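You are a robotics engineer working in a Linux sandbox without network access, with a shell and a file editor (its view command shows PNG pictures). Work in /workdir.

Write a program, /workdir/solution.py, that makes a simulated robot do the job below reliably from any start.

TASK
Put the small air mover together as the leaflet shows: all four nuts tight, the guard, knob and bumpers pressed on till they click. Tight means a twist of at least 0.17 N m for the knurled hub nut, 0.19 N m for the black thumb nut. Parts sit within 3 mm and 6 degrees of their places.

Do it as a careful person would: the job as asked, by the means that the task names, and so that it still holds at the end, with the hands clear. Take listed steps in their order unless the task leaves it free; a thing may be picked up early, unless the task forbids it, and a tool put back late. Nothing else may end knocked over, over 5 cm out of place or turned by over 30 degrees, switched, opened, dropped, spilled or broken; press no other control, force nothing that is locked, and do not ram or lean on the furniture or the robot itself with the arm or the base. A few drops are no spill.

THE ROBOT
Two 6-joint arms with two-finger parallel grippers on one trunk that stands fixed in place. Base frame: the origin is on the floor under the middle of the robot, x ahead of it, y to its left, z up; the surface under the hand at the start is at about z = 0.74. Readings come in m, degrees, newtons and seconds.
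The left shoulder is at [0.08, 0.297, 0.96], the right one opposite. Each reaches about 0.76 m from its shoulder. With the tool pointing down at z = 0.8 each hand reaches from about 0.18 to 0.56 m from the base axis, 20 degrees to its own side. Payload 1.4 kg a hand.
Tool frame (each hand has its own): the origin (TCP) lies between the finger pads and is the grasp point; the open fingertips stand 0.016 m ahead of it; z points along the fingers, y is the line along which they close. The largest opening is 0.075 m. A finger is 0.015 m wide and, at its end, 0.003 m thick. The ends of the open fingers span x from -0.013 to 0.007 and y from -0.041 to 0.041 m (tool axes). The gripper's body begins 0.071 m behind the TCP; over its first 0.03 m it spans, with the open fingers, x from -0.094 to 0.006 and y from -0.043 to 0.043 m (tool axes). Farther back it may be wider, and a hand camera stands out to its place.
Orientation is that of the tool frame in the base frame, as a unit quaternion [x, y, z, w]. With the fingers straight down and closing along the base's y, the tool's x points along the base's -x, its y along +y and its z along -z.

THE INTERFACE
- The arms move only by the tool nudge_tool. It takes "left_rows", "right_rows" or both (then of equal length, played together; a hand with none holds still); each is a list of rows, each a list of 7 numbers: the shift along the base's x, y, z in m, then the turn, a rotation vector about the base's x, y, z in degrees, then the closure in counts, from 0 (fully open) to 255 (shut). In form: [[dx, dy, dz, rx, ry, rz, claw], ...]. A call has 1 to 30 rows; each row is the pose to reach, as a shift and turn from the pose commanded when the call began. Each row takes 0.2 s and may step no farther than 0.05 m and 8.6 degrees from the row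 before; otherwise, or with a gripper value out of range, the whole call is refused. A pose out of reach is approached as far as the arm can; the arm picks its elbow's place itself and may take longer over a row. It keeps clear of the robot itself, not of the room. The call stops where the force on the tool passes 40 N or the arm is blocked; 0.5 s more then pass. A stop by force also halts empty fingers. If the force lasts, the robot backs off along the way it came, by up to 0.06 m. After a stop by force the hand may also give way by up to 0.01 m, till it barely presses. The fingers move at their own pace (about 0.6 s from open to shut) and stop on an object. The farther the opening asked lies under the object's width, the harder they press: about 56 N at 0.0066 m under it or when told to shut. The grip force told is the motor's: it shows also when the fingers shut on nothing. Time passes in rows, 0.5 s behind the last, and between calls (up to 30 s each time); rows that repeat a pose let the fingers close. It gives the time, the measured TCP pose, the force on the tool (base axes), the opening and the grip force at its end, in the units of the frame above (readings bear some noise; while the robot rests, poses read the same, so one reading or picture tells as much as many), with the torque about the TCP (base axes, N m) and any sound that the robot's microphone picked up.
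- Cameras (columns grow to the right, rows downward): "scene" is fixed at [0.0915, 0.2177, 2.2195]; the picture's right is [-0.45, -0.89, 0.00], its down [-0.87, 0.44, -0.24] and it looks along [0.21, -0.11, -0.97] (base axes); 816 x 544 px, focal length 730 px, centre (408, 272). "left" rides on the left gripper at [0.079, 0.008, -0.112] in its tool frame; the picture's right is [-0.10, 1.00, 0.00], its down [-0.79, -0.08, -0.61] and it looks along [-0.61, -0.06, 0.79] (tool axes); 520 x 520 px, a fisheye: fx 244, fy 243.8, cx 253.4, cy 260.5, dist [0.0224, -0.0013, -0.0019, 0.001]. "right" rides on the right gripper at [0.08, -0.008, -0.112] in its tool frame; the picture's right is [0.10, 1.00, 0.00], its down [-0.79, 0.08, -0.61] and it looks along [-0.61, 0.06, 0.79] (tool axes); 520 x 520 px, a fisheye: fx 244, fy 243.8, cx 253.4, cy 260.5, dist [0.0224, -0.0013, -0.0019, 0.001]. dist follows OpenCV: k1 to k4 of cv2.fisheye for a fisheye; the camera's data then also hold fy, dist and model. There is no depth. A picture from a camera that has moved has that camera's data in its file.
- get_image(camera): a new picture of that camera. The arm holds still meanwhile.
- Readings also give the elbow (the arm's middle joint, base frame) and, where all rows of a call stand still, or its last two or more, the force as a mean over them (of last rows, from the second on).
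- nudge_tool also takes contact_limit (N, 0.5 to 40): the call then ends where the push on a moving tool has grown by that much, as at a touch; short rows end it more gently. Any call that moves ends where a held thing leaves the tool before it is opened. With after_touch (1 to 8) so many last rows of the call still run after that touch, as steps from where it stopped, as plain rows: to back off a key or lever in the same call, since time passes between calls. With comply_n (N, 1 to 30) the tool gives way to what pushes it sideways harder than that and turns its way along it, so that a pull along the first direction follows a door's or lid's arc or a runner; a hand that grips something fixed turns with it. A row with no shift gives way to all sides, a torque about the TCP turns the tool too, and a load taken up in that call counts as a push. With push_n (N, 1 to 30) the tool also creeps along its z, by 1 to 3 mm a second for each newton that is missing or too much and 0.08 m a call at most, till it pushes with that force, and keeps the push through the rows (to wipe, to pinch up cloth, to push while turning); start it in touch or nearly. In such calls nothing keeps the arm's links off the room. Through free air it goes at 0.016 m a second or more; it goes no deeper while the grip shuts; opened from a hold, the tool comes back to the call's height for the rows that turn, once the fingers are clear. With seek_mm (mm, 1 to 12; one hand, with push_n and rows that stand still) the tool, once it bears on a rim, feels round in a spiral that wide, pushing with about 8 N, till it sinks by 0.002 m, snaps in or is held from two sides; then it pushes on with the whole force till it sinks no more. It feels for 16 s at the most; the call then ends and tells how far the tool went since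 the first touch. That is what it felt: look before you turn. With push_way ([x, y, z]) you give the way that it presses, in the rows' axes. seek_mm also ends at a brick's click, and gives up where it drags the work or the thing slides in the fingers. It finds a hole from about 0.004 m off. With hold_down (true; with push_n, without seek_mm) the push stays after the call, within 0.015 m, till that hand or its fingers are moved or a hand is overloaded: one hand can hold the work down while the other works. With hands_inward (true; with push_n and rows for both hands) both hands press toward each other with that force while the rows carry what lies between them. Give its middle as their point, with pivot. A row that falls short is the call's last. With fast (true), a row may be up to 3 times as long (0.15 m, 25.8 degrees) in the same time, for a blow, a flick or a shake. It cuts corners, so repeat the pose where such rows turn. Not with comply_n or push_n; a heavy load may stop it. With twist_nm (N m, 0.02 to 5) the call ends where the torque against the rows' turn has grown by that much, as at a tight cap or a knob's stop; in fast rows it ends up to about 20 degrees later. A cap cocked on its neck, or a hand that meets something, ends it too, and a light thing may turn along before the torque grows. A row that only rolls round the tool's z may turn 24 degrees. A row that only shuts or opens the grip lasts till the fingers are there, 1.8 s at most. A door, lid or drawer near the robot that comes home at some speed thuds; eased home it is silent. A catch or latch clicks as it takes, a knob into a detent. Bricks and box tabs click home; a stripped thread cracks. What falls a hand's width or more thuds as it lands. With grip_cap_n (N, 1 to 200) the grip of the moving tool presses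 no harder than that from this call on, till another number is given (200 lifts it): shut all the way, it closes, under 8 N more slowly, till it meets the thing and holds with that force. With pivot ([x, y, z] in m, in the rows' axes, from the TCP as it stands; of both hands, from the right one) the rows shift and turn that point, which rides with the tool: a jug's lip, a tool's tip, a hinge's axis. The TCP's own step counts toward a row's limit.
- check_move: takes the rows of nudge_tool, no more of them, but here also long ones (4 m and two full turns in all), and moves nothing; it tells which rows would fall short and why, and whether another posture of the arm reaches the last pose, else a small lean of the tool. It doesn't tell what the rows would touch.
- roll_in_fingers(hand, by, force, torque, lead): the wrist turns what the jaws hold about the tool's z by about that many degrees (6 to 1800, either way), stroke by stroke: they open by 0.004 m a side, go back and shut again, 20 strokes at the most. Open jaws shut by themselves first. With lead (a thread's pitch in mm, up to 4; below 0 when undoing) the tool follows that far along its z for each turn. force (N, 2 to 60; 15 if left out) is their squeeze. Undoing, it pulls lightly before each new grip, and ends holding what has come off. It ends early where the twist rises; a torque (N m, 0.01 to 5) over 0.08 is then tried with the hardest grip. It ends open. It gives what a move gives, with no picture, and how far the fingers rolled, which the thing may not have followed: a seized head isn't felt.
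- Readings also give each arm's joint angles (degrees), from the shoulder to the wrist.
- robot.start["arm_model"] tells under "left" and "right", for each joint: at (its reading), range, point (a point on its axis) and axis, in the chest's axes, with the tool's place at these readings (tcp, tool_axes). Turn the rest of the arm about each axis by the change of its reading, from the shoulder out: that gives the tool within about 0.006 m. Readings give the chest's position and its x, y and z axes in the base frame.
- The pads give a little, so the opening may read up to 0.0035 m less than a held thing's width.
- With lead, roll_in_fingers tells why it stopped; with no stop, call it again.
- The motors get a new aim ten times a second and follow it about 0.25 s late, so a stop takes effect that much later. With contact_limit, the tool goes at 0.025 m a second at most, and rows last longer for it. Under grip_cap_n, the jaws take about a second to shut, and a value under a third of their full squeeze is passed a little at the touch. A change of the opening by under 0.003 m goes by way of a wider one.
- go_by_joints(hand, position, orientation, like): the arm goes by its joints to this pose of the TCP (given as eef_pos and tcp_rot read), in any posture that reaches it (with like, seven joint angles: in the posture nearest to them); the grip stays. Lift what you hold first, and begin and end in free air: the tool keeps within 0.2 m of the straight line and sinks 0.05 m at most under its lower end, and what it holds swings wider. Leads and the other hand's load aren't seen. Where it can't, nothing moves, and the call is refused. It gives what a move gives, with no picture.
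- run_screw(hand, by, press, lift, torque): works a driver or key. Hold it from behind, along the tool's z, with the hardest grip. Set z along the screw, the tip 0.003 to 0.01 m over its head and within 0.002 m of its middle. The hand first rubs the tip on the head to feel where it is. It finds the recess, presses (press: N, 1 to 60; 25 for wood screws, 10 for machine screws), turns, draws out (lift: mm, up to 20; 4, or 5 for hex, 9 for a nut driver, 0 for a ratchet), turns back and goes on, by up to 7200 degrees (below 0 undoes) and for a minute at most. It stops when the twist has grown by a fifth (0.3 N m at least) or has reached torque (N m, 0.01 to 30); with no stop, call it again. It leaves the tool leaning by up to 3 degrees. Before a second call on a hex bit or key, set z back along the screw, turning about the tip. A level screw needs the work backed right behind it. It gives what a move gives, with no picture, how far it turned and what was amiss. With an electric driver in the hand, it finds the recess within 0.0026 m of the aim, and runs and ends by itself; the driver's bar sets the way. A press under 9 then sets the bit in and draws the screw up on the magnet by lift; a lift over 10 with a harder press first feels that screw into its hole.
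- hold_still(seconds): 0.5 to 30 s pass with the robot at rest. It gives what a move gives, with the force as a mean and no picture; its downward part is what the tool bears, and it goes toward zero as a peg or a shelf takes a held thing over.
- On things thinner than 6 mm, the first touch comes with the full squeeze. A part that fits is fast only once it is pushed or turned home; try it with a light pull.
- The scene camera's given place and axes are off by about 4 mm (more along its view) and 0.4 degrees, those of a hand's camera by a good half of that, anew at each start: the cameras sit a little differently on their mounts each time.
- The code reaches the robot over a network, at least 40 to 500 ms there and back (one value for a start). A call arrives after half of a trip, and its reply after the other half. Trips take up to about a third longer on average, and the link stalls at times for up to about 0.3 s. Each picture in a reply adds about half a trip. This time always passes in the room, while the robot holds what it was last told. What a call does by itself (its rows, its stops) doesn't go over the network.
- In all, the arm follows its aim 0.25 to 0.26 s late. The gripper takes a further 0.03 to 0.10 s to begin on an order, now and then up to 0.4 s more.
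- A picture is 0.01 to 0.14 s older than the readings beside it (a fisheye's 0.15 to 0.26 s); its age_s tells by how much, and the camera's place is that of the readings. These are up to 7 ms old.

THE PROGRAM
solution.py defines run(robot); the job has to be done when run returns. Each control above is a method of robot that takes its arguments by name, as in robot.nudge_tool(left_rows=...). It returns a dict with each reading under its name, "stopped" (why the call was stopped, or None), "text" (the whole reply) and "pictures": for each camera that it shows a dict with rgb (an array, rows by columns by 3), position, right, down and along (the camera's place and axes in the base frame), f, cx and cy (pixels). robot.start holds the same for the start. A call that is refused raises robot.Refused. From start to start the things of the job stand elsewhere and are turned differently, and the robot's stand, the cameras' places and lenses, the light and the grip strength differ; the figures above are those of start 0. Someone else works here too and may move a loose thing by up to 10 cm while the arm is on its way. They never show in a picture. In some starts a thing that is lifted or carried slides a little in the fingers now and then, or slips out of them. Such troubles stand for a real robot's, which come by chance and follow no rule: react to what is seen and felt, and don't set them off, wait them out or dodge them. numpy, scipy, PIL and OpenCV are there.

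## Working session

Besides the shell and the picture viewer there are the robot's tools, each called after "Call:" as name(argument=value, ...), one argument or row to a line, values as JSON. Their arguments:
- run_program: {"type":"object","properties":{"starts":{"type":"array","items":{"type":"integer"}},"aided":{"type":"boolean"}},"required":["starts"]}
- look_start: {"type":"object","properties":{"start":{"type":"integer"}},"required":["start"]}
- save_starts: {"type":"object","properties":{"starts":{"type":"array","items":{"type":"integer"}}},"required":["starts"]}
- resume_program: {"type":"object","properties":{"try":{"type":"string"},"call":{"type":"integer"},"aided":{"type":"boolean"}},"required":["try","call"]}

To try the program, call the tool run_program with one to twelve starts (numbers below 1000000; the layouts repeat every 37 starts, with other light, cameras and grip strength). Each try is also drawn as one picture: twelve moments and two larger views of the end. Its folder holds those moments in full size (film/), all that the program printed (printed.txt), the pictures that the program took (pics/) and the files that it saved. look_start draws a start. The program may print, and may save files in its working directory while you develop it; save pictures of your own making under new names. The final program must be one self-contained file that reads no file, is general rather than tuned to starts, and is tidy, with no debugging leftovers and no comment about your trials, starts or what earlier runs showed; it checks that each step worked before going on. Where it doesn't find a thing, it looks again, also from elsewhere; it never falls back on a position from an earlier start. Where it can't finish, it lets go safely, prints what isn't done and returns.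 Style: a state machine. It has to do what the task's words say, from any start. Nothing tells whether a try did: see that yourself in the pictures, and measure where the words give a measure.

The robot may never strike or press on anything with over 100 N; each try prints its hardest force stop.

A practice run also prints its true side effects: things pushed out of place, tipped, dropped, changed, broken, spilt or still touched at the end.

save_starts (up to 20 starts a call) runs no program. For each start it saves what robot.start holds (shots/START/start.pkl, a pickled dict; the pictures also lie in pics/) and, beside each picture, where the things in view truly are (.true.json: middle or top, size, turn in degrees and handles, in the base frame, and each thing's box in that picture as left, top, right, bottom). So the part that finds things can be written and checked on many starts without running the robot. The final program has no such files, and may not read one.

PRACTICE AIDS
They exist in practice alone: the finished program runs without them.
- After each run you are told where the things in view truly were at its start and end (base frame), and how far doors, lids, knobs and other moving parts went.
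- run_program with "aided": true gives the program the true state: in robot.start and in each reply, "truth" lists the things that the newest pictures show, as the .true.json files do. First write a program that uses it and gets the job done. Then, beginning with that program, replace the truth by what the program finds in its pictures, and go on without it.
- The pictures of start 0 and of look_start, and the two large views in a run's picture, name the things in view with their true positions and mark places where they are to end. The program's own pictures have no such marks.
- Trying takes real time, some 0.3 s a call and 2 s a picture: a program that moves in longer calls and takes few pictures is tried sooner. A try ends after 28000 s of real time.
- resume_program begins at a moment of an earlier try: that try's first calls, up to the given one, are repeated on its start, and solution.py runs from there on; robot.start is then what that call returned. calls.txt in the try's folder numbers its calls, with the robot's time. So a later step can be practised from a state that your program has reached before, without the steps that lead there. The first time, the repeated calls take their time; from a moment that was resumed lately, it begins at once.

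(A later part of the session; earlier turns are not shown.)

```bash
cd /workdir; cat src/d_arm.py src/e_find.py
```

```text
# ---------------------------------------------------------------- the arms

class Trouble(Exception):
    """A step did not work out; the message says how."""


class Arm:
    """One arm: its readings, the correction from them to the true pose, and its moves.

    Error states: six joint offsets, three sags, a shift of the whole arm, and a drift that changes as it moves.
    """

    DRIFT = spread(0.9, 0.22)
    LAG = np.array([0.0, 0.25, 0.08, 0.48, 0.42, 0.5]) * DEG
    OPENING = 0.075

    def __init__(self, robot, belief, name):
        self.robot, self.belief, self.name = robot, belief, name
        self.side = 1 if name == 'left' else -1
        self.root = np.array([0.06, 0.3 * self.side, 0.96])
        self.parent, self.slot, self.held, self.reply = None, None, None, robot.start
        self.errors = np.zeros(18)
        self.read = self.aim = self.told_pose()
        self.lead = np.zeros(6)
        self.pose, self.claw, self.clicks, self.grey = self.read, 0, 0, np.full(3, 150.0)
        mixing = np.eye(18)
        mixing[9:12, :6] = -self.jacobian()[:3]
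        sizes = np.r_[np.array([0.6, 0.9, 0.9, 3, 2, 1.5, 0.7, 0.7, 0.7]) * DEG, [6 * MM] * 3]
        belief.add(self, mixing @ np.diag(np.r_[sizes ** 2, np.diag(self.DRIFT)]) @ mixing.T)
        self.mount = inverse(self.read) @ Picture(robot.start['pictures'][name]).told
        self.camera = belief.add(Body('camera', None, self, self.mount), spread(2.2, 0.3))
        self.fingers = belief.add(Body('fingers', None, self, np.eye(4)), spread(0.1, 0.05))

    def told(self, key):
        return np.array(self.reply[f'{self.name}_{key}'])

    def told_pose(self):
        return frame(Rotation.from_quat(self.told('tcp_rot')).as_matrix(), self.told('eef_pos'))

    @property
    def gap(self):
        return float(self.told('finger_gap'))

    @property
    def aimed_gap(self):
        return self.OPENING * (1 - self.claw / 255)

    @property
    def gripping(self):
        """Whether something keeps the jaws from shutting as far as they were told to."""
        return self.gap > self.aimed_gap + 0.002

    @staticmethod
    def sag(q):
        """How the three sags enter the joints."""
        M = np.zeros(q.shape + (3,))
        total = np.cumsum(q[..., 1:4], -1)
        M[..., 1, 0], M[..., 2, 1], M[..., 3, 2] = np.moveaxis(np.sin(total), -1, 0)
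        return M

    def offsets(self, q):
        return self.errors[:6] + self.sag(q) @ self.errors[6:9]

    def true_at(self, q):
        T = tool_at(self.root, q + self.offsets(q))
        return frame(turn(self.errors[15:]) @ T[..., :3, :3], T[..., :3, 3] + self.errors[9:12] + self.errors[12:15])

    def joints(self, pose):
        """The joint readings at which the tool truly has this pose."""
        T = frame(turn(-self.errors[15:]) @ pose[..., :3, :3], pose[..., :3, 3] - self.errors[9:12] - self.errors[12:15])
        q = joints_for(self.root, T)
        return q - self.offsets(q - self.offsets(q))

    def reading_for(self, pose):
        return tool_at(self.root, self.joints(pose))

    def jacobian(self):
        q = joints_for(self.root, self.read)
        q = q + self.offsets(q)
        return difference(tool_at(self.root, q + 1e-5 * np.eye(6)), tool_at(self.root, q)).T / 1e-5

    def sensitivity(self):
        J = self.jacobian()
        return np.hstack([J, J @ self.sag(joints_for(self.root, self.read)), np.eye(6, 3), np.eye(6)])

    def correct(self, step):
        self.errors = self.errors + step
        self.pose = self.true_at(joints_for(self.root, self.read))

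    def update(self, read):
        """Takes a new reading; the farther the arm went, the less is known of its drift."""
        step = difference(read, self.read)
        kept = np.exp(-(norm(step[:3]) + 0.15 * norm(step[3:])) / 0.12)
        drift = slice(self.slot.start + 12, self.slot.stop)
        self.belief.P[drift] *= kept
        self.belief.P[:, drift] *= kept
        self.belief.P[drift, drift] += (1 - kept ** 2) * self.DRIFT
        self.read = read
        self.correct(np.r_[np.zeros(12), (kept - 1) * self.errors[12:]])

    def call(self, control, **arguments):
        self.reply = getattr(self.robot, control)(**arguments)
        self.update(self.told_pose())
        self.clicks += 'snap' in self.reply['text'] or 'click' in self.reply['text']
        return self.reply

    def picture(self):
        picture = Picture(self.robot.get_image(camera=self.name)['pictures'][self.name])
        self.update(picture.told @ inverse(self.mount))
        self.fingers.shape = gripper_shape(self.gap)
        picture.pose = self.camera.pose
        return picture

    def play(self, aims, rest=0, **options):
        """Runs through these readings, one a row. Returns why it was stopped, if it was.

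        Each joint is commanded ahead by as much as its friction holds it back.
        """
        aims = list(aims) + [aims[-1]] * rest
        for first in range(0, len(aims), 30):
            part = aims[first:first + 30]
            q, leads = joints_for(self.root, np.array([self.aim] + part)), [self.lead]
            for step in np.diff(q, axis=0):
                leads.append(np.clip(leads[-1] + 4 * step, -self.LAG, self.LAG))
            commands = tool_at(self.root, q + leads)
            rows = np.c_[difference(commands[1:], commands[0]) / np.repeat([1, DEG], 3), np.full(len(part), self.claw)]
            stopped = self.call('nudge_tool', **{f'{self.name}_rows': rows.tolist()}, **options)['stopped']
            if stopped:
                self.aim, self.lead = self.read, np.zeros(6)
                return stopped
            self.aim, self.lead = part[-1], leads[-1]
        return None

    def rebase(self, share=1.0):
        """In free air: takes the reading for what the command stands for, so that the next move makes up the rest."""
        self.aim = nudged(self.aim, share * difference(self.read, self.aim))

    def ease(self):
        """In touch: takes the push off the hand."""
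        self.play(self.paced([self.read], 0.01))

    def paced(self, aims, speed):
        """Rows along these readings, at most so many metres a row, eased at both ends."""
        aims = [self.aim] + list(aims)
        steps = np.array([difference(b, a) for a, b in zip(aims, aims[1:])])
        rows = np.maximum(norm(steps[:, :3]) / speed, norm(steps[:, 3:]) / min(6.5 * DEG, 4 * speed)) + 1e-6
        ends = np.r_[0, np.cumsum(rows)]
        count = int(np.ceil(ends[-1]))
        pace = np.ones(1) if ends[-1] < 0.5 else np.r_[0.5, np.ones(count - 1), 0.5]
        marks = np.interp(np.cumsum(pace) / pace.sum() * ends[-1], ends, np.arange(len(aims)))
        index = np.minimum(marks.astype(int), len(steps) - 1)
        return [nudged(aims[k], steps[k] * (mark - k)) for k, mark in zip(index, marks)]

    def move(self, *poses, speed=0.03, rest=0, **options):
        """Goes through these true poses in straight lines."""
        return self.play(self.paced([self.reading_for(p) for p in poses], speed), rest, **options)

    def shift(self, offset, speed=0.02, rest=0, **options):
        return self.play(self.paced([shifted(self.aim, offset)], speed), rest, **options)

    def steer(self, *poses, speed=0.008):
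        """A move from free air that is to end exactly."""
        self.rebase()
        return self.move(*poses, speed=speed, rest=1)

    def open_to(self, gap):
        self.claw = int(np.clip(round(255 * (1 - gap / self.OPENING)), 0, 255))

    def grip(self, gap, **options):
        self.open_to(gap)
        self.play([self.aim], **options)

    def post(self, swing, reach, height, tilt, heading):
        """A pose over the table; a hand that holds something keeps its tilt."""
        x, y = self.root[:2] + polar(reach, swing * self.side)
        tilt = np.arccos(min(-self.pose[2, 2], 1)) if self.held else tilt * DEG
        return frame(pointing((swing + heading) * self.side * DEG, tilt), [x, y, height])

    def outline(self):
        """Points on the hand and on what it holds, in the tool's frame."""
        points = gripper_points(max(self.gap, self.aimed_gap))
        if self.held is None:
            return points
        own = self.held.shape.points
        return np.r_[points, carried(self.held.local, own[::1 + len(own) // 300])]


# ---------------------------------------------------------------- finding things in a picture

# The paint that gives each thing away, and the height and radius (mm) of the blob that it makes.
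BLOBS = {'lower': ('orange', 22, 85), 'upper': ('orange', 35, 85), 'impeller': ('white', 28, 25),
         'guard': ('black', 6, 54), 'stand': ('wood', 12, 22), 'capacitor': ('green', 20, 16),
         'knob': ('yellow', 10, 14), 'hub nut': ('brass', 7, 12), 'mount': ('blue', 7, 10),
         'nut': ('black', 8, 13), 'motor': ('copper', 22, 12), 'bumper': ('grey', 6, 11)}
# The turn after which a thing looks and fits the same again; round things are not listed.
PERIOD = {'lower': 360 * DEG, 'upper': 360 * DEG, 'knob': 360 * DEG, 'motor': 120 * DEG,
          'grille': 180 * DEG, 'stand': 180 * DEG}


def tints(colour):
    """Hue and saturation as three channels that sum to nought, plus a little of the brightness."""
    grey = colour.mean(-1, keepdims=True) + 0.12
    return ((colour + 0.12) / grey - 1 + 0.2 * np.log(grey / 1.12)).astype(np.float32)


def saturation(tint):
    return norm(tint - tint.mean(-1, keepdims=True))


class Chart:
    """A picture laid onto a level plane, without the things already known: it suggests where a thing may be."""

    def __init__(self, picture, bodies, kind, raised):
        paint, height, radius = BLOBS[kind]
        self.picture, self.paint = picture, paint
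        self.cell = np.clip(radius / 5, 2.5, 6) * MM
        self.radius = radius * MM / self.cell
        eye = picture.pose[:3, 3]
        x, y = np.arange(0.16, 0.86, self.cell), eye[1] + np.arange(-0.4, 0.4, self.cell)
        self.points = np.stack(np.meshgrid(x, y, [TABLE + (height + raised) * MM], indexing='ij'), -1)[:, :, 0]
        pixels = picture.project(self.points)
        self.open = picture.sample(picture.uncovered(bodies), pixels / 4) * (norm(self.points - eye) < 0.46)
        self.tint = tints(picture.sample(picture.colour, pixels))
        self.bare = (saturation(self.tint) < 0.07) & (np.abs(self.tint.mean(-1)) < 0.15)

    def blurred(self, values, width):
        weights = self.open.astype(np.float32)
        blur = lambda image: cv2.GaussianBlur(image.astype(np.float32), (0, 0), width * self.radius)
        return blur(values * weights) / (blur(weights) + 0.02)

    def ringed(self, values, radius, waves=0):
        """The mean of the values on a ring round each cell, weighted by so many waves along the ring."""
        size = int(radius / self.cell) + 3
        x, y = np.mgrid[-size:size + 1, -size:size + 1] * self.cell
        ring = np.exp(1j * waves * np.arctan2(y, x)) * (np.abs(np.hypot(x, y) - radius) < 4.5 * MM)
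        return signal.fftconvolve(values * self.open, ring / np.abs(ring).sum(), 'same')

    def spokes(self):
        """How clearly the motor's twelve copper bars stand round each cell; the phase tells how they are turned."""
        return self.ringed(np.clip(self.tint[..., 0] - self.tint[..., 2], -0.1, 0.3), 16.5 * MM, 12)

    def rims(self):
        """How clearly the impeller's bright rim runs round each cell."""
        grey = self.tint.mean(-1)
        return self.ringed(np.clip(grey - self.blurred(grey, 0.4), -0.04, 0.04), 61 * MM).real

    def stains(self):
        """How much the paint stands out at each cell from bare table round it."""
        wanted = tints(np.mean(PAINT[self.paint], 0))
        wanted = wanted if saturation(wanted) > 0.1 else np.full(3, -0.1)
        along = self.tint @ wanted / norm(wanted)
        like = np.clip(along - 0.8 * norm(self.tint - along[..., None] * wanted / norm(wanted)), -0.1, None)
        like = np.minimum(like, 1.3 * norm(wanted) + 0.1)
        score = (self.blurred(like, 0.55) - self.blurred(like, 1.6)) * np.minimum(self.blurred(self.bare, 2), 0.35)
        return score * (cv2.GaussianBlur(self.open.astype(np.float32), (0, 0), 0.55 * self.radius) > 0.55)

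    def blobs(self, count):
        """The cells where the thing most likely is."""
        if self.paint == 'copper':
            score = np.abs(self.spokes()) / 3
        else:
            score = self.rims() / 2 if self.paint == 'white' else self.stains()
        cells = np.argwhere((score == ndimage.maximum_filter(score, int(2 * self.radius))) & (score > 0.005))
        return cells[np.argsort(-score[tuple(cells.T)])[:count]]

    def best_shift(self, group, cell):
        """Slides a drawing of the group round this cell; returns how well it fits at best, and the shift."""
        size, slack = int(1.9 * self.radius), int(0.7 * self.radius)
        window = np.stack(np.meshgrid(*[np.arange(-size, size + 1)] * 2, [0], indexing='ij'), -1)[:, :, 0]
        rays = (self.points[tuple(cell)] + window * self.cell - self.picture.pose[:3, 3]).reshape(-1, 3)
        drawn = tints(self.picture.cast(group, rays / norm(rays)[:, None])[2]).reshape(window.shape)
        around = lambda image: cv2.getRectSubPix(
            image.astype(np.float32), (2 * (size + slack) + 1,) * 2, (float(cell[1]), float(cell[0])))
        seen = [around(self.tint[..., k] * self.open) for k in range(3)] + [around(self.open)]
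        weights = [2 * drawn[..., k] for k in range(3)] + [-norm(drawn) ** 2]
        gain = sum(cv2.matchTemplate(a, np.ascontiguousarray(b), cv2.TM_CCORR) for a, b in zip(seen, weights))
        return gain.max(), np.r_[np.array(np.unravel_index(gain.argmax(), gain.shape)) - slack, 0] * self.cell

    def guesses(self, group, cell):
        """Poses in which the group's first thing may stand at this blob."""
        thing, before = group[0], group[0].local
        spot = upright(*self.points[tuple(cell)][:2], TABLE)
        if thing.kind not in PERIOD or thing.kind == 'knob':
            return [spot]
        if thing.kind == 'motor':
            return spot @ upright(0, 0, 0, np.angle(self.spokes()[tuple(cell)]) / 12 + np.arange(4) * 30 * DEG)
        tried = []
        for yaw in np.arange(0, PERIOD[thing.kind] - DEG, 20 * DEG):
            thing.local = spot @ upright(0, 0, 0, yaw)
            gain, shift = self.best_shift(group, cell)
            if gain > 0:
                tried.append((gain, shifted(thing.local, shift)))
        thing.local = before
        return [pose for _, pose in sorted(tried, key=lambda t: -t[0])[:3]]


def colour_errors(picture, group, bodies):
    """How far the group's hue and its brightness, against the table beside it, are from the model's."""
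    corners = picture.project(np.vstack([carried(b.pose, b.shape.points) for b in group]))
    low, high = corners.min(0), corners.max(0)
    pixels = np.stack(np.meshgrid(*np.linspace(1.4 * low - 0.4 * high, 1.4 * high - 0.4 * low, 28).T), -1).reshape(-1, 2)
    pixels = pixels[picture.sample(picture.valid, pixels) > 0]
    if len(pixels) < 50:
        return np.full(2, np.inf)
    _, who, drawn = picture.cast(bodies, picture.rays(pixels))
    seen = picture.sample(picture.colour, pixels)
    own = np.isin(who, [bodies.index(b) for b in group])
    table = (who < 0) & (saturation(tints(seen)) < 0.12)
    if own.sum() < 30 or table.sum() < 30:
        return np.full(2, np.inf)
    off = np.median(tints(seen[own] / np.median(seen[table], 0)) - tints(drawn[own]), 0)
    return np.array([saturation(off), abs(off.mean()) / 0.2])


def pointer_turn(picture, knob, bodies):
    """How far the dark line on the knob is turned from the model's y axis, if it shows clearly."""
    radii, across = np.arange(4.5, 11.6, 0.5), np.arange(-3, 3.1, 0.25)

    def pixels(angles, sideways):
        points = np.stack(np.broadcast_arrays(-sideways, radii[:, None], 17.6), -1).reshape(-1, 3) * MM
        return picture.project(carried(knob.pose @ frame(about(2, angles), np.zeros(3)), points))

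    angles = np.arange(-180, 180, 3) * DEG
    fan = pixels(angles, np.zeros(1))
    clear = picture.cast(bodies, picture.rays(fan.reshape(-1, 2)))[1] == bodies.index(knob)
    light = picture.sample(picture.colour, fan)[..., :2].mean(-1)
    dark = np.median(1 - light / (ndimage.median_filter(light, (23, 1), mode='wrap') + 0.05), 1)
    dark = ndimage.gaussian_filter1d(dark, 1.3, mode='wrap')
    lead = dark.max() - np.roll(dark, -dark.argmax())[10:-10].max()
    if lead < 0.05 or (clear * picture.sample(picture.valid, fan).ravel()).mean() < 0.85:
        return None
    angle = angles[dark.argmax()]
    for _ in range(2):
        light = picture.sample(picture.colour, pixels(angle, across))[:, :2].mean(1).reshape(len(radii), -1)
        dark = np.maximum(1 - light / (np.linspace(light[:, 0], light[:, -1], len(across)).T + 1e-3), 0) ** 2
        middles = dark @ across / (dark.sum(1) + 1e-9)
        angle += np.polyfit(np.r_[0, radii], np.r_[0, middles], 1, w=np.r_[0.25, np.ones(len(radii))])[0]
    return angle
```

```bash
cd /workdir; cat src/f_world.py
```

```text
# ---------------------------------------------------------------- the table and what stands on it

STAND_FRONT, STAND_TOP = 0.165, 0.905
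# Places for a hand: the arm's swing outward (degrees), its reach, its height, and the tool's tilt and turn (degrees).
PARKING = (40, 0.27, 0.96, 10, 0)
LOOKOUTS = [(-50, 0.36, 0.92, 10, 0), (-40, 0.52, 0.92, 25, 0), (-15, 0.58, 0.92, 25, 0), (15, 0.52, 0.92, 20, 0),
            (-5, 0.34, 0.92, 10, 0), (35, 0.36, 0.92, 10, 0)]
MORE_LOOKOUTS = [(swing, reach, 0.9, tilt, 30 * side) for side in (1, -1)
                 for reach, tilt, swings in ((0.28, 0, (-60, -20, 20)), (0.43, 10, (25, -5, -30, -50)), (0.56, 30, (-30, -5, 15)))
                 for swing in swings]


def flat(shift, yaw):
    """The covariance of something that stands on a level seat."""
    return spread([shift, shift, 0.15], [0.1, 0.1, yaw])


class World:
    """The arms and the things: looking at them, finding them, and moving among them.

    A thing that is not where it should be counts as unseen, but stays an obstacle until it is found again.
    """

    # The share of its edges that a thing must show to count as there: in plain view, and under a held part.
    SURE, HIDDEN = 0.42, 0.25

    def __init__(self, robot):
        self.belief = Belief()
        self.arms = [Arm(robot, self.belief, name) for name in ('left', 'right')]
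        self.things = [self.belief.add(Body(kind, SHAPES[kind], None, upright(-FAR, 0, TABLE)), flat(1, 1))
                       for kind in [*BLOBS, 'grille'] for _ in range(3 if kind in ('mount', 'nut', 'bumper') else 1)]
        stand = self.first('stand')
        self.belief.reset(self.first('grille'), stand, shifted(stand.pose, 5 * MM * UP), spread(0.7, 1))
        self.bounds = np.array([[0.45, 0.0], [0.45, 0.0]])

    def first(self, kind):
        return next(thing for thing in self.things if thing.kind == kind)

    def group(self, thing):
        """The thing with all that sits on it."""
        return [thing] + [b for b in self.things if b.root is thing and b is not thing]

    def scene(self, arm):
        return [arm.fingers] + [b for b in self.things if b.root.seen]

    def unseen(self):
        return [b for b in self.things if b.parent is None and not b.seen]

    def widen_bounds(self):
        """The table is known to reach at least as far as things have been seen standing on it."""
        points = [carried(b.pose, b.shape.footprint())[:, :2] for b in self.things if b.parent is None and b.seen]
        points = np.vstack([self.bounds] + points)
        self.bounds = np.array([points.min(0), points.max(0)])

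    def calibrate(self, arm, picture):
        """Finds how the camera sits on the hand from the outline of the fingers."""
        saved = self.belief.saved()
        self.belief.fit(picture, arm.camera, [arm.fingers], [arm.fingers], Belief.WIDE)
        if arm.fingers.match > 0.68:
            arm.fingers.seen = True
        else:
            self.belief.restore(saved)

    def look(self, arm, schedule=Belief.NARROW, enough=SURE):
        """Takes a picture, fits the things in it, and looks in it for those that are missing."""
        picture = arm.picture()
        bodies = self.scene(arm)
        arm.grey = picture.balance(bodies, arm.grey)
        for body in [arm.fingers] + self.things:
            body.match, body.shown = 0.0, 0
        if not arm.fingers.seen:
            self.calibrate(arm, picture)
            if not arm.fingers.seen:
                return picture
        subjects = [b for b in bodies if norm(b.place - arm.camera.place) < 0.35 + 3 * b.shape.radius
                    and b.root.parent in (None, arm)]
        saved = self.belief.saved()
        start = self.best_start(arm, picture, subjects, bodies)
        self.belief.fit(picture, arm.camera, subjects, bodies, schedule, start=start)
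        scores = {b: joint_match(self.group(b)) for b in subjects[1:] if b.root is b}
        weak = [b for b, (match, shown) in scores.items() if shown and match < (0.3 if b.parent else enough)]
        if weak:
            self.belief.restore(saved)
            self.belief.fit(picture, arm.camera, [b for b in subjects if b.root not in weak], bodies, schedule, start=start)
        for thing in weak:
            if thing.parent is None and scores[thing][1] >= 12 + 400 * thing.shape.radius:
                thing.seen = self.regain(arm, picture, thing)
        for kind in BLOBS:
            self.find(arm, picture, [b for b in self.unseen() if b.kind == kind])
        knob = self.first('knob')
        if knob.match > 0.5 and norm(knob.place - arm.camera.place) < 0.3:
            off = pointer_turn(picture, knob, self.scene(arm))
            if off is not None and (knob is not arm.held or abs(off) > 4 * DEG):
                knob.local = knob.local @ upright(0, 0, 0, off)
        return picture

    def look_from(self, arm, post):
        goal = arm.post(*post)
        if joint_room(arm.joints(goal)) > 0:
            self.travel(arm, goal)
            self.look(arm, Belief.WIDE)

    def lose(self, thing):
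        self.belief.reset(thing, None, upright(*thing.place[:2], TABLE), flat(30, 30))
        thing.seen = False

    def best_start(self, arm, picture, subjects, bodies):
        """While the camera's bearing is poorly known, tries the fit from several sides of the estimate."""
        H = self.belief.motion(arm.camera, arm.camera.place)[3:]
        variances, axes = np.linalg.eigh(H @ self.belief.P @ H.T)
        ways = self.belief.P @ H.T @ axes / np.sqrt(variances)
        if variances[-1] < (1.5 * DEG) ** 2 or len(subjects) < 2:
            return None
        saved, tried = self.belief.saved(), []
        for start in [0 * ways[:, 0], *(1.3 * ways[:, 1:].T), *(-1.3 * ways[:, 1:].T)]:
            self.belief.fit(picture, arm.camera, subjects, bodies, Belief.WIDE[:3], start=start)
            tried.append((joint_match(subjects[1:])[0], start))
            self.belief.restore(saved)
        return max(tried, key=lambda t: t[0])[1]

    def regain(self, arm, picture, thing):
        """Tries whether the thing has only been pushed a little."""
        saved = self.belief.saved()
        self.belief.loosen(thing, flat(8, 4))
        self.belief.fit(picture, arm.camera, self.group(thing), self.scene(arm), Belief.WIDE)
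        if joint_match(self.group(thing))[0] > 0.5:
            return True
        self.belief.restore(saved)
        return False

    def find(self, arm, picture, missing):
        """Tries the missing things, all of one kind, at the likeliest blobs and keeps those that fit."""
        if not missing:
            return
        covered = self.first('upper').root is missing[0] is self.first('lower')
        chart = Chart(picture, self.scene(arm), missing[0].kind, 40 * covered)
        for cell in chart.blobs(len(missing) + 2):
            thing = min(missing, key=lambda b: norm(b.place - chart.points[tuple(cell)]))
            saved, best = self.belief.saved(), (0, None)
            for pose in chart.guesses(self.group(thing), cell):
                best = max(best, (self.trial(arm, picture, thing, pose), self.belief.saved()), key=lambda t: t[0])
                self.belief.restore(saved)
            if best[0] > 0:
                self.belief.restore(best[1])
                missing.remove(thing)
            if not missing:
                return

    def trial(self, arm, picture, thing, pose):
        """Fits the thing from this pose on; returns its match, or nought if it does not look right there."""
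        self.belief.reset(thing, None, pose, flat(30, 12))
        thing.seen, picture.pose = True, arm.camera.pose
        group, bodies = self.group(thing), self.scene(arm)
        coloured = saturation(tints(np.array(PAINT[BLOBS[thing.kind][0]][1]))) > 0.1
        limits = np.array([0.6, 0.85] if coloured else [0.12, 0.4])
        if (colour_errors(picture, group, bodies) > limits + [0.25, 0.45]).any():
            return 0
        well_placed = thing.shape.radius < 0.02 or thing.kind == 'motor'
        self.belief.fit(picture, arm.camera, group, bodies, Belief.WIDE[int(well_placed):], 0.5)
        match, shown = joint_match(group)
        if match < 0.7 or shown < 1050 * sum(b.shape.radius for b in group):
            return 0
        return match * (colour_errors(picture, group, bodies) < limits).all()

    def clearance(self, poses, points, ignore=()):
        """For each tool pose, how far these points of the hand stay from all things (0.03 m at most)."""
        placed = carried(poses, points)
        x, _, z = np.moveaxis(placed, -1, 0)
        stand = np.maximum(x - STAND_FRONT, z - STAND_TOP)
        leaflet = max(self.bounds[1, 0], 0.6) + 0.025 + 0.7 * (z - TABLE) - x
        rooms = [b.distance(placed) for b in self.things if b not in ignore and not isinstance(b.parent, Arm)]
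        return np.minimum.reduce(rooms + [z - TABLE + 8 * MM, stand, leaflet]).min(-1)

    def route(self, arm, goal):
        """Joint readings along a free way to the goal: straight up, over on an arc, and straight down."""
        points, best = arm.outline(), None
        heights = (0, 0.025, 0.05, 0.09, 0.13)
        ends = []
        for pose in (arm.pose, goal):
            q = arm.joints(shifted(pose, np.outer(heights, UP)))
            ends.append(q[:1 + int(np.cumprod(joint_room(q[1:]) > -2 * DEG).sum())])
        s = np.linspace(0, 1, 25)[:, None]
        arc = np.sin(np.pi / 2 * np.minimum(1, 3 * np.minimum(s, 1 - s))) * [0, -DEG, 0, 0, 0, 0]
        at_ends = self.clearance(np.array([arm.pose, goal]), points)
        options = itertools.product(range(len(ends[0])), range(len(ends[1])), (0, 6, 13, 22, 35))
        for i, j, lift in sorted(options, key=lambda o: heights[o[0]] + heights[o[1]] + o[2] / 100):
            q = ends[0][i] * (1 - s) + ends[1][j] * s + lift * arc
            poses = arm.true_at(q)
            wanted = np.minimum.reduce([np.full(len(q), 0.02),
                                        at_ends[0] - MM + 0.5 * norm(poses[:, :3, 3] - arm.pose[:3, 3]),
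                                        at_ends[1] - MM + 0.5 * norm(poses[:, :3, 3] - goal[:3, 3])])
            lack = (wanted - self.clearance(poses, points)).max()
            if best is None or lack < best[0]:
                best = lack, np.r_[ends[0][1:i + 1], q[1:], ends[1][:j][::-1]]
            if lack <= 0:
                break
        if best[0] > 0.012:
            raise Trouble('there is no free way for the hand')
        return best[1]

    def travel(self, arm, goal):
        """Takes the hand to the goal through free air, once the other one is out of the way."""
        for other in self.arms:
            if other is not arm:
                self.park(other)
        self.fly(arm, goal)

    def park(self, arm):
        goal = arm.post(*PARKING)
        if norm(arm.pose[:3, 3] - goal[:3, 3]) > 0.04:
            self.fly(arm, goal)

    def fly(self, arm, goal):
        stopped = arm.play(arm.paced(tool_at(arm.root, self.route(arm, goal)), 0.038), 2)
        arm.rebase(0.5)
        if stopped:
            raise Trouble(f'the {arm.name} arm was stopped on its way')
```

```bash
cd /workdir; cat src/g_plan.py
```

```text
# ---------------------------------------------------------------- seats and holds

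# The leaflet's steps: the part, what it goes on, where, the heights (mm) at which it rests and at which it
# first meets its seat, and how it is fastened.
LEAFLET = [
    ('mount', 'lower', PINS, 7, 31.2, None),
    ('motor', 'lower', [O], 21, 31.2, None),
    ('impeller', 'motor', [O], 28, 62.7, None),
    ('hub nut', 'motor', [O], 58, 62.7, 'screw'),
    ('knob', 'lower', [KNOB_SHAFT], 34, 44, 'press'),
    ('capacitor', 'lower', [SOCKET], 16, 32, None),
    ('grille', 'lower', [SLOT], 7, 43, None),
    ('upper', 'lower', [O], 44, 60, None),
    ('nut', 'lower', POSTS, 98, 103.6, 'screw'),
    ('bumper', 'upper', PEGS, 47, 55.3, 'press'),
    ('guard', 'upper', [O], 55, 61, 'press'),
]
# How far each nut runs down its thread, and the thread's pitch.
THREADS = {'hub nut': (7 * MM, 1.05 * MM), 'nut': (6 * MM, 1.0 * MM)}
LIFT, HOVER = 0.025, 0.006


@dataclass(eq=False)
class Seat:
    """A place for a part on another part or, without a base, on the table."""
    kind: str
    base: Body
    local: np.ndarray
    depth: float = 0.0
    fastening: str = None
    part: Body = None
    attempts: int = 0
    turned: float = 0.0
    done: bool = False
    failed_from: tuple = ()

    @property
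    def gates(self):
        """The heights over its rest at which the part has to be in line; the upper shell passes the grille first."""
        return (42 * MM, self.depth) if self.kind == 'upper' and self.base else (self.depth,)

    @property
    def pose(self):
        return self.local if self.base is None else self.base.pose @ self.local

    def miss(self, part):
        """How far the part is from this seat, where the two meet: the upper shell at its ears, all else at its foot."""
        mouth = np.array([[0, 0, 44 * MM * (self.kind == 'upper')]])
        return (carried(part.pose, mouth) - carried(self.pose, mouth))[0]

    def skew(self, part):
        """How far the part leans, and how far it is turned, against this seat."""
        yaw = wrapped(yaw_of(part.pose) - yaw_of(self.pose), PERIOD[self.kind]) if self.kind in PERIOD else 0.0
        return norm(part.pose[:3, 2] - self.pose[:3, 2]), yaw


@dataclass
class Grip:
    """How a part is held (mm, degrees): how low the fingertips go, how wide it is there, how much wider the jaws
    open, how far from its axis they sit, the lines they may close along, and the tool's best tilt."""
    tip: float
    width: float
    slack: float = 14
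    radius: float = 0
    lines: range = range(0, 360, 10)
    tilt: float = 0

    @property
    def opening(self):
        return (self.width + self.slack) * MM

    def outline(self):
        """Points on the open hand and, with a margin behind them, on the shut fingers."""
        shut = gripper_points(self.width * MM) - [3 * MM, 0, 0]
        return np.r_[gripper_points(self.opening), shut[(shut[:, 2] < 14 * MM) & (shut[:, 2] > -20 * MM) & (shut[:, 0] < 0)]]


GRIPS = {
    'mount': Grip(3, 20), 'nut': Grip(4, 25), 'hub nut': Grip(3, 24), 'bumper': Grip(6, 20), 'knob': Grip(4, 28),
    'capacitor': Grip(27, 26), 'motor': Grip(36, 7.5), 'impeller': Grip(8, 25.5), 'guard': Grip(14, 24),
    'grille': Grip(56, 4.5, 16, lines=range(0, 360, 180)),
    'upper': Grip(33, 43, 18, 68.5, range(100, 350, 10), 20),
    'lower': Grip(20, 4, 18, 88, range(100, 350, 10), 20),
}
PAD = np.array([0, 0, 9 * MM])
TILTS = np.array([0, 10, 20, 30, 38, 45, 52, 59]) * DEG
LINES = np.arange(0, 360, 10)


def hold_pose(grip, tilt, side, line):
    """The tool's pose in the part's frame, with the jaws closing along this line (degrees)."""
    tilt, side, line = np.broadcast_arrays(tilt, side, line)
    R = pointing((line + side) * DEG, tilt)
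    spot = np.stack([*polar(grip.radius, line), grip.tip + 7 * (np.cos(tilt) + np.sin(tilt))], -1) * MM
    return frame(R, spot - R @ PAD)


def crowding(room):
    return np.where(room > 1.5 * MM, 12 * np.exp(-np.abs(room) / (3 * MM)), np.inf)


@functools.lru_cache(None)
def holds(kind):
    """All holds on a part, by tilt, side and line, and how awkward each is in itself."""
    grip = GRIPS[kind]
    tilt, side, line = np.meshgrid(TILTS, [90, -90] if grip.radius else [90], LINES, indexing='ij')
    poses = hold_pose(grip, tilt, side, line)
    room = SHAPES[kind].distance(carried(poses, gripper_points(grip.opening)).reshape(-1, 3))
    cost = (tilt / DEG - grip.tilt) ** 2 / (20 if grip.tilt else 30) ** 2 + crowding(room.reshape(*tilt.shape, -1).min(-1) + MM)
    return poses, np.where(np.isin(line, grip.lines), cost - cost.min(), np.inf)


def strain(arm, tools, rise):
    """How awkward these tool poses, and those so much above them, are for the arm's joints."""
    q = arm.joints(tools)
    room = np.minimum(joint_room(q), joint_room(arm.joints(shifted(tools, rise * UP))))
    cost = (q[..., 5] / (110 * DEG)) ** 2 + (42 * DEG / q[..., 2]) ** 4 + 2 * np.exp(-np.abs(room) / (5 * DEG))
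    return np.where(room > 0, cost, np.inf)


def tool_costs(world, arm, part, tools, rise):
    """How awkward these tool poses are, for the joints and for the room that the hand has."""
    cost = strain(arm, tools, rise)
    usable = np.isfinite(cost)
    if usable.any():
        cost[usable] += crowding(world.clearance(tools[usable], GRIPS[part.kind].outline, [part]))
    return cost


def hold_costs(world, part, poses, rise, roughly=False):
    """The costs of all holds, by arm, tilt, side and line, for the part standing in these poses."""
    tools, own = holds(part.kind)
    usable = np.isfinite(own)
    tools = poses[..., None, :, :] @ tools[usable]
    table = np.full(poses.shape[:-2] + (2,) + own.shape, np.inf)
    table[..., usable] = own[usable] / 2 + np.stack(
        [strain(arm, tools, rise) if roughly else tool_costs(world, arm, part, tools, rise) for arm in world.arms], -2)
    return table


def alike(table, kind):
    """For each hold, the cost of the best one that the part's symmetry makes equal to it."""
    steps = round(PERIOD.get(kind, 10 * DEG) / (10 * DEG))
    return np.tile(table.reshape(*table.shape[:-1], -1, steps).min(-2), len(LINES) // steps)


def least(table):
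    return table.min((-1, -2, -3, -4))


# ---------------------------------------------------------------- planning

RELAY_COST = 3.0


@dataclass
class Leg:
    """One hand takes one part, by this hold, to this seat."""
    arm: Arm
    part: Body
    hold: np.ndarray
    seat: Seat
    cost: float

    @property
    def grip(self):
        return GRIPS[self.part.kind]

    @property
    def overlap(self):
        """How far the fingertips go down beside the part."""
        return min(self.part.shape.high[2] - self.grip.tip * MM, 0.03)


def best_leg(world, part, table, seat):
    index = np.unravel_index(table.argmin(), table.shape)
    return Leg(world.arms[index[0]], part, holds(part.kind)[0][index[1:]], seat, table[index])


def free_poses(world, part, taken=()):
    """Poses in which the part could stand on the table, clear of all else and of these poses of the lower shell."""
    x, y = (np.arange(a, b, 0.035) for a, b in zip(*world.bounds))
    yaws = np.arange(0, PERIOD.get(part.kind, 30 * DEG) - DEG, 30 * DEG)
    poses = np.array([upright(a, b, TABLE, yaw) for a, b, yaw in itertools.product(x, y, yaws)])
    poses = poses[np.min([norm(poses[:, :2, 3] - arm.root[:2]) for arm in world.arms], 0) < 0.6]
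    points = carried(poses, part.shape.footprint())
    inside = (points[..., :2] > world.bounds[0] - 5 * MM) & (points[..., :2] < world.bounds[1] + 5 * MM)
    poses, points = poses[inside.all((1, 2))], points[inside.all((1, 2))]
    others = [b for b in world.things if b is not part] + [Body('lower', CASING, None, T) for T in taken]
    room = np.min([b.distance(points).min(1) for b in others], 0)
    return poses[room > (0.012 if part.shape.radius > 0.05 else 0.028)]


def plan_stop(world, part, take, put=None, taken=()):
    """The best leg to a free place on the table from which the part can be taken on; its cost is that of both legs."""
    def totals(there):
        onward = least(there if put is None else there + put)
        return take + alike(there, part.kind) + onward[..., None, None, None, None] + RELAY_COST

    poses = free_poses(world, part, taken)
    poses = poses[::1 + len(poses) // 200]
    if not len(poses) or not np.isfinite(least(take)):
        return Leg(None, part, None, None, np.inf)
    way = 2 * norm(poses[:, :3, 3] - part.place)
    order = np.argsort(least(totals(hold_costs(world, part, poses, LIFT, True))) + way)
    legs = [best_leg(world, part, totals(hold_costs(world, part, poses[k], LIFT)) + way[k], Seat(part.kind, None, poses[k]))
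            for k in order[:8]]
    return min(legs, key=lambda leg: leg.cost)


def plan_leg(world, part, seat):
    """The next leg of the part's way to its seat: straight there, or to a stop where it is gripped anew."""
    take = hold_costs(world, part, part.pose, LIFT)
    grazing = (TILTS[:, None, None] / (26 * DEG)) ** 4
    put = alike(hold_costs(world, part, seat.pose, seat.depth + LIFT), part.kind) + grazing
    leg = best_leg(world, part, take + put, seat)
    if leg.cost > (least(take) + least(put) + RELAY_COST + 0.5) and part.kind != 'grille':
        leg = min(leg, plan_stop(world, part, take, put), key=lambda leg: leg.cost)
    return leg


def way_between(start, end):
    step = difference(end, start)
    return np.array([nudged(start, share * step) for share in np.linspace(0, 1, 7)])


def in_the_way(world, shell, poses):
    """The things that the shell would meet in these poses, or would stand too close to in the last."""
    points = carried(poses, shell.shape.footprint())
    wanted = np.r_[np.full(len(poses) - 1, 0.008), 0.02]
    rooms = {b: b.distance(points).min(1) for b in world.things if b.parent is None and b is not shell}
    return [b for b, room in rooms.items() if (room < np.minimum(wanted, room[0] - MM)).any()]


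def shut_off(world, shell, pose):
    """The small parts that no hand could get at once the shell stood, closed, in this pose."""
    before = shell.local, shell.shape
    shell.local, shell.shape = pose, CASING
    small = [b for b in world.things if b.parent is None and b.seen and b.shape.radius < 0.032 and b.kind in GRIPS]
    found = [b for b in small if 0 < b.place[0] - shell.place[0] and norm(b.place - shell.place) < 0.32
             and least(hold_costs(world, b, b.pose, LIFT)) > 8]
    shell.local, shell.shape = before
    return found


def plan_shell(world, seats):
    """The pose of the lower shell in which these seats are easiest to reach, counting the work of getting it there."""
    shell, grille = world.first('lower'), world.first('grille')
    x, y, _ = shell.place
    moves = itertools.product(np.arange(0, -0.22, -0.02), np.arange(-0.1, 0.11, 0.025), np.arange(-120, 121, 15) * DEG)
    poses = np.array([upright(x + dx, y + dy, TABLE, yaw_of(shell.pose) + yaw) for dx, dy, yaw in moves])
    front = carried(poses, shell.shape.footprint())[..., 0].min(1)
    poses = np.r_[[shell.pose], poses[front > world.bounds[0, 0] - 0.01]]
    steps = difference(poses, shell.pose)
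    cost = (norm(steps) > 1e-6) * (2.5 + 4 * norm(steps[:, :3]) + norm(steps[:, 3:]) / (60 * DEG))
    for seat in seats:
        spot = (poses @ seat.local)[:, :2, 3]
        side = np.sign(sum(b.place[1] for b in world.things if b.kind == seat.kind and b.root.seen))
        far = np.array([(np.maximum(norm(spot - arm.root[:2]) - 0.42, 0) / 0.13) ** 3 for arm in world.arms])
        cost += (far + [[RELAY_COST / 2 * (arm.side != side)] for arm in world.arms]).min(0)
        cost += 2 * far.min(0) * (seat.fastening == 'screw')
        cost += (np.maximum((0.39 if seat.kind == 'grille' else 0.3) - spot[:, 0], 0) / 0.03) ** 2
        if seat.kind == 'grille' and grille.root.seen:
            put = alike(hold_costs(world, grille, poses @ seat.local, seat.depth + LIFT, True), 'grille')
            cost += np.minimum(least(hold_costs(world, grille, grille.pose, LIFT) + put), 30)
    best = np.inf, shell.pose
    for k in np.argsort(cost):
        if cost[k] > best[0]:
            break
        blockers = in_the_way(world, shell, way_between(shell.pose, poses[k]))
        total = cost[k] + sum(np.inf if b.kind == 'stand' else 0.7 + 25 * b.shape.radius for b in blockers)
        if total < best[0]:
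            stuck = [least(hold_costs(world, b, b.pose, LIFT)) > 12 for b in shut_off(world, shell, poses[k])]
            best = min(best, (total + len(stuck) + 10 * sum(stuck), poses[k]), key=lambda t: t[0])
    return best[1]


def plan_drag(world, goal):
    """A hold on the lower shell's wall by which one hand can draw it to the goal, or a good part of the way."""
    shell = world.first('lower')
    way = way_between(shell.pose, goal)
    pull = (goal[:3, 3] - shell.place) @ shell.pose[:3, :3]
    trailing = norm(pull) - np.stack(polar(1, LINES), -1) @ pull[:2]
    tables = hold_costs(world, shell, way, LIFT)
    legs = [best_leg(world, shell, tables[:n + 1].max(0) + tables[0] + 10 * trailing + 1.5 * (6 - n), Seat('lower', None, way[n]))
            for n in (6, 4, 2)]
    return min(legs, key=lambda leg: leg.cost)


def plan_strokes(world, nut, pose):
    """The arm, the tilt, and the first and last line (degrees) of the longest good stroke on a nut in this pose."""
    table = hold_costs(world, nut, pose, 0.012)[:, :, 0]
    own = holds(nut.kind)[1][:, 0] / 2
    worst, options = table - own, []
    for steps in range(1, 21):
        worst = np.maximum(worst, np.roll(table - own, steps, -1))
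        cost = 40 / steps + worst + 2 * own
        arm, tilt, line = np.unravel_index(cost.argmin(), cost.shape)
        options.append((cost.min(), world.arms[arm], TILTS[tilt], LINES[line], LINES[line] - 10 * steps))
    cost, *stroke = min(options, key=lambda option: option[0])
    if not np.isfinite(cost):
        raise Trouble(f'no hand has room to turn the {nut.kind}')
    return stroke
```

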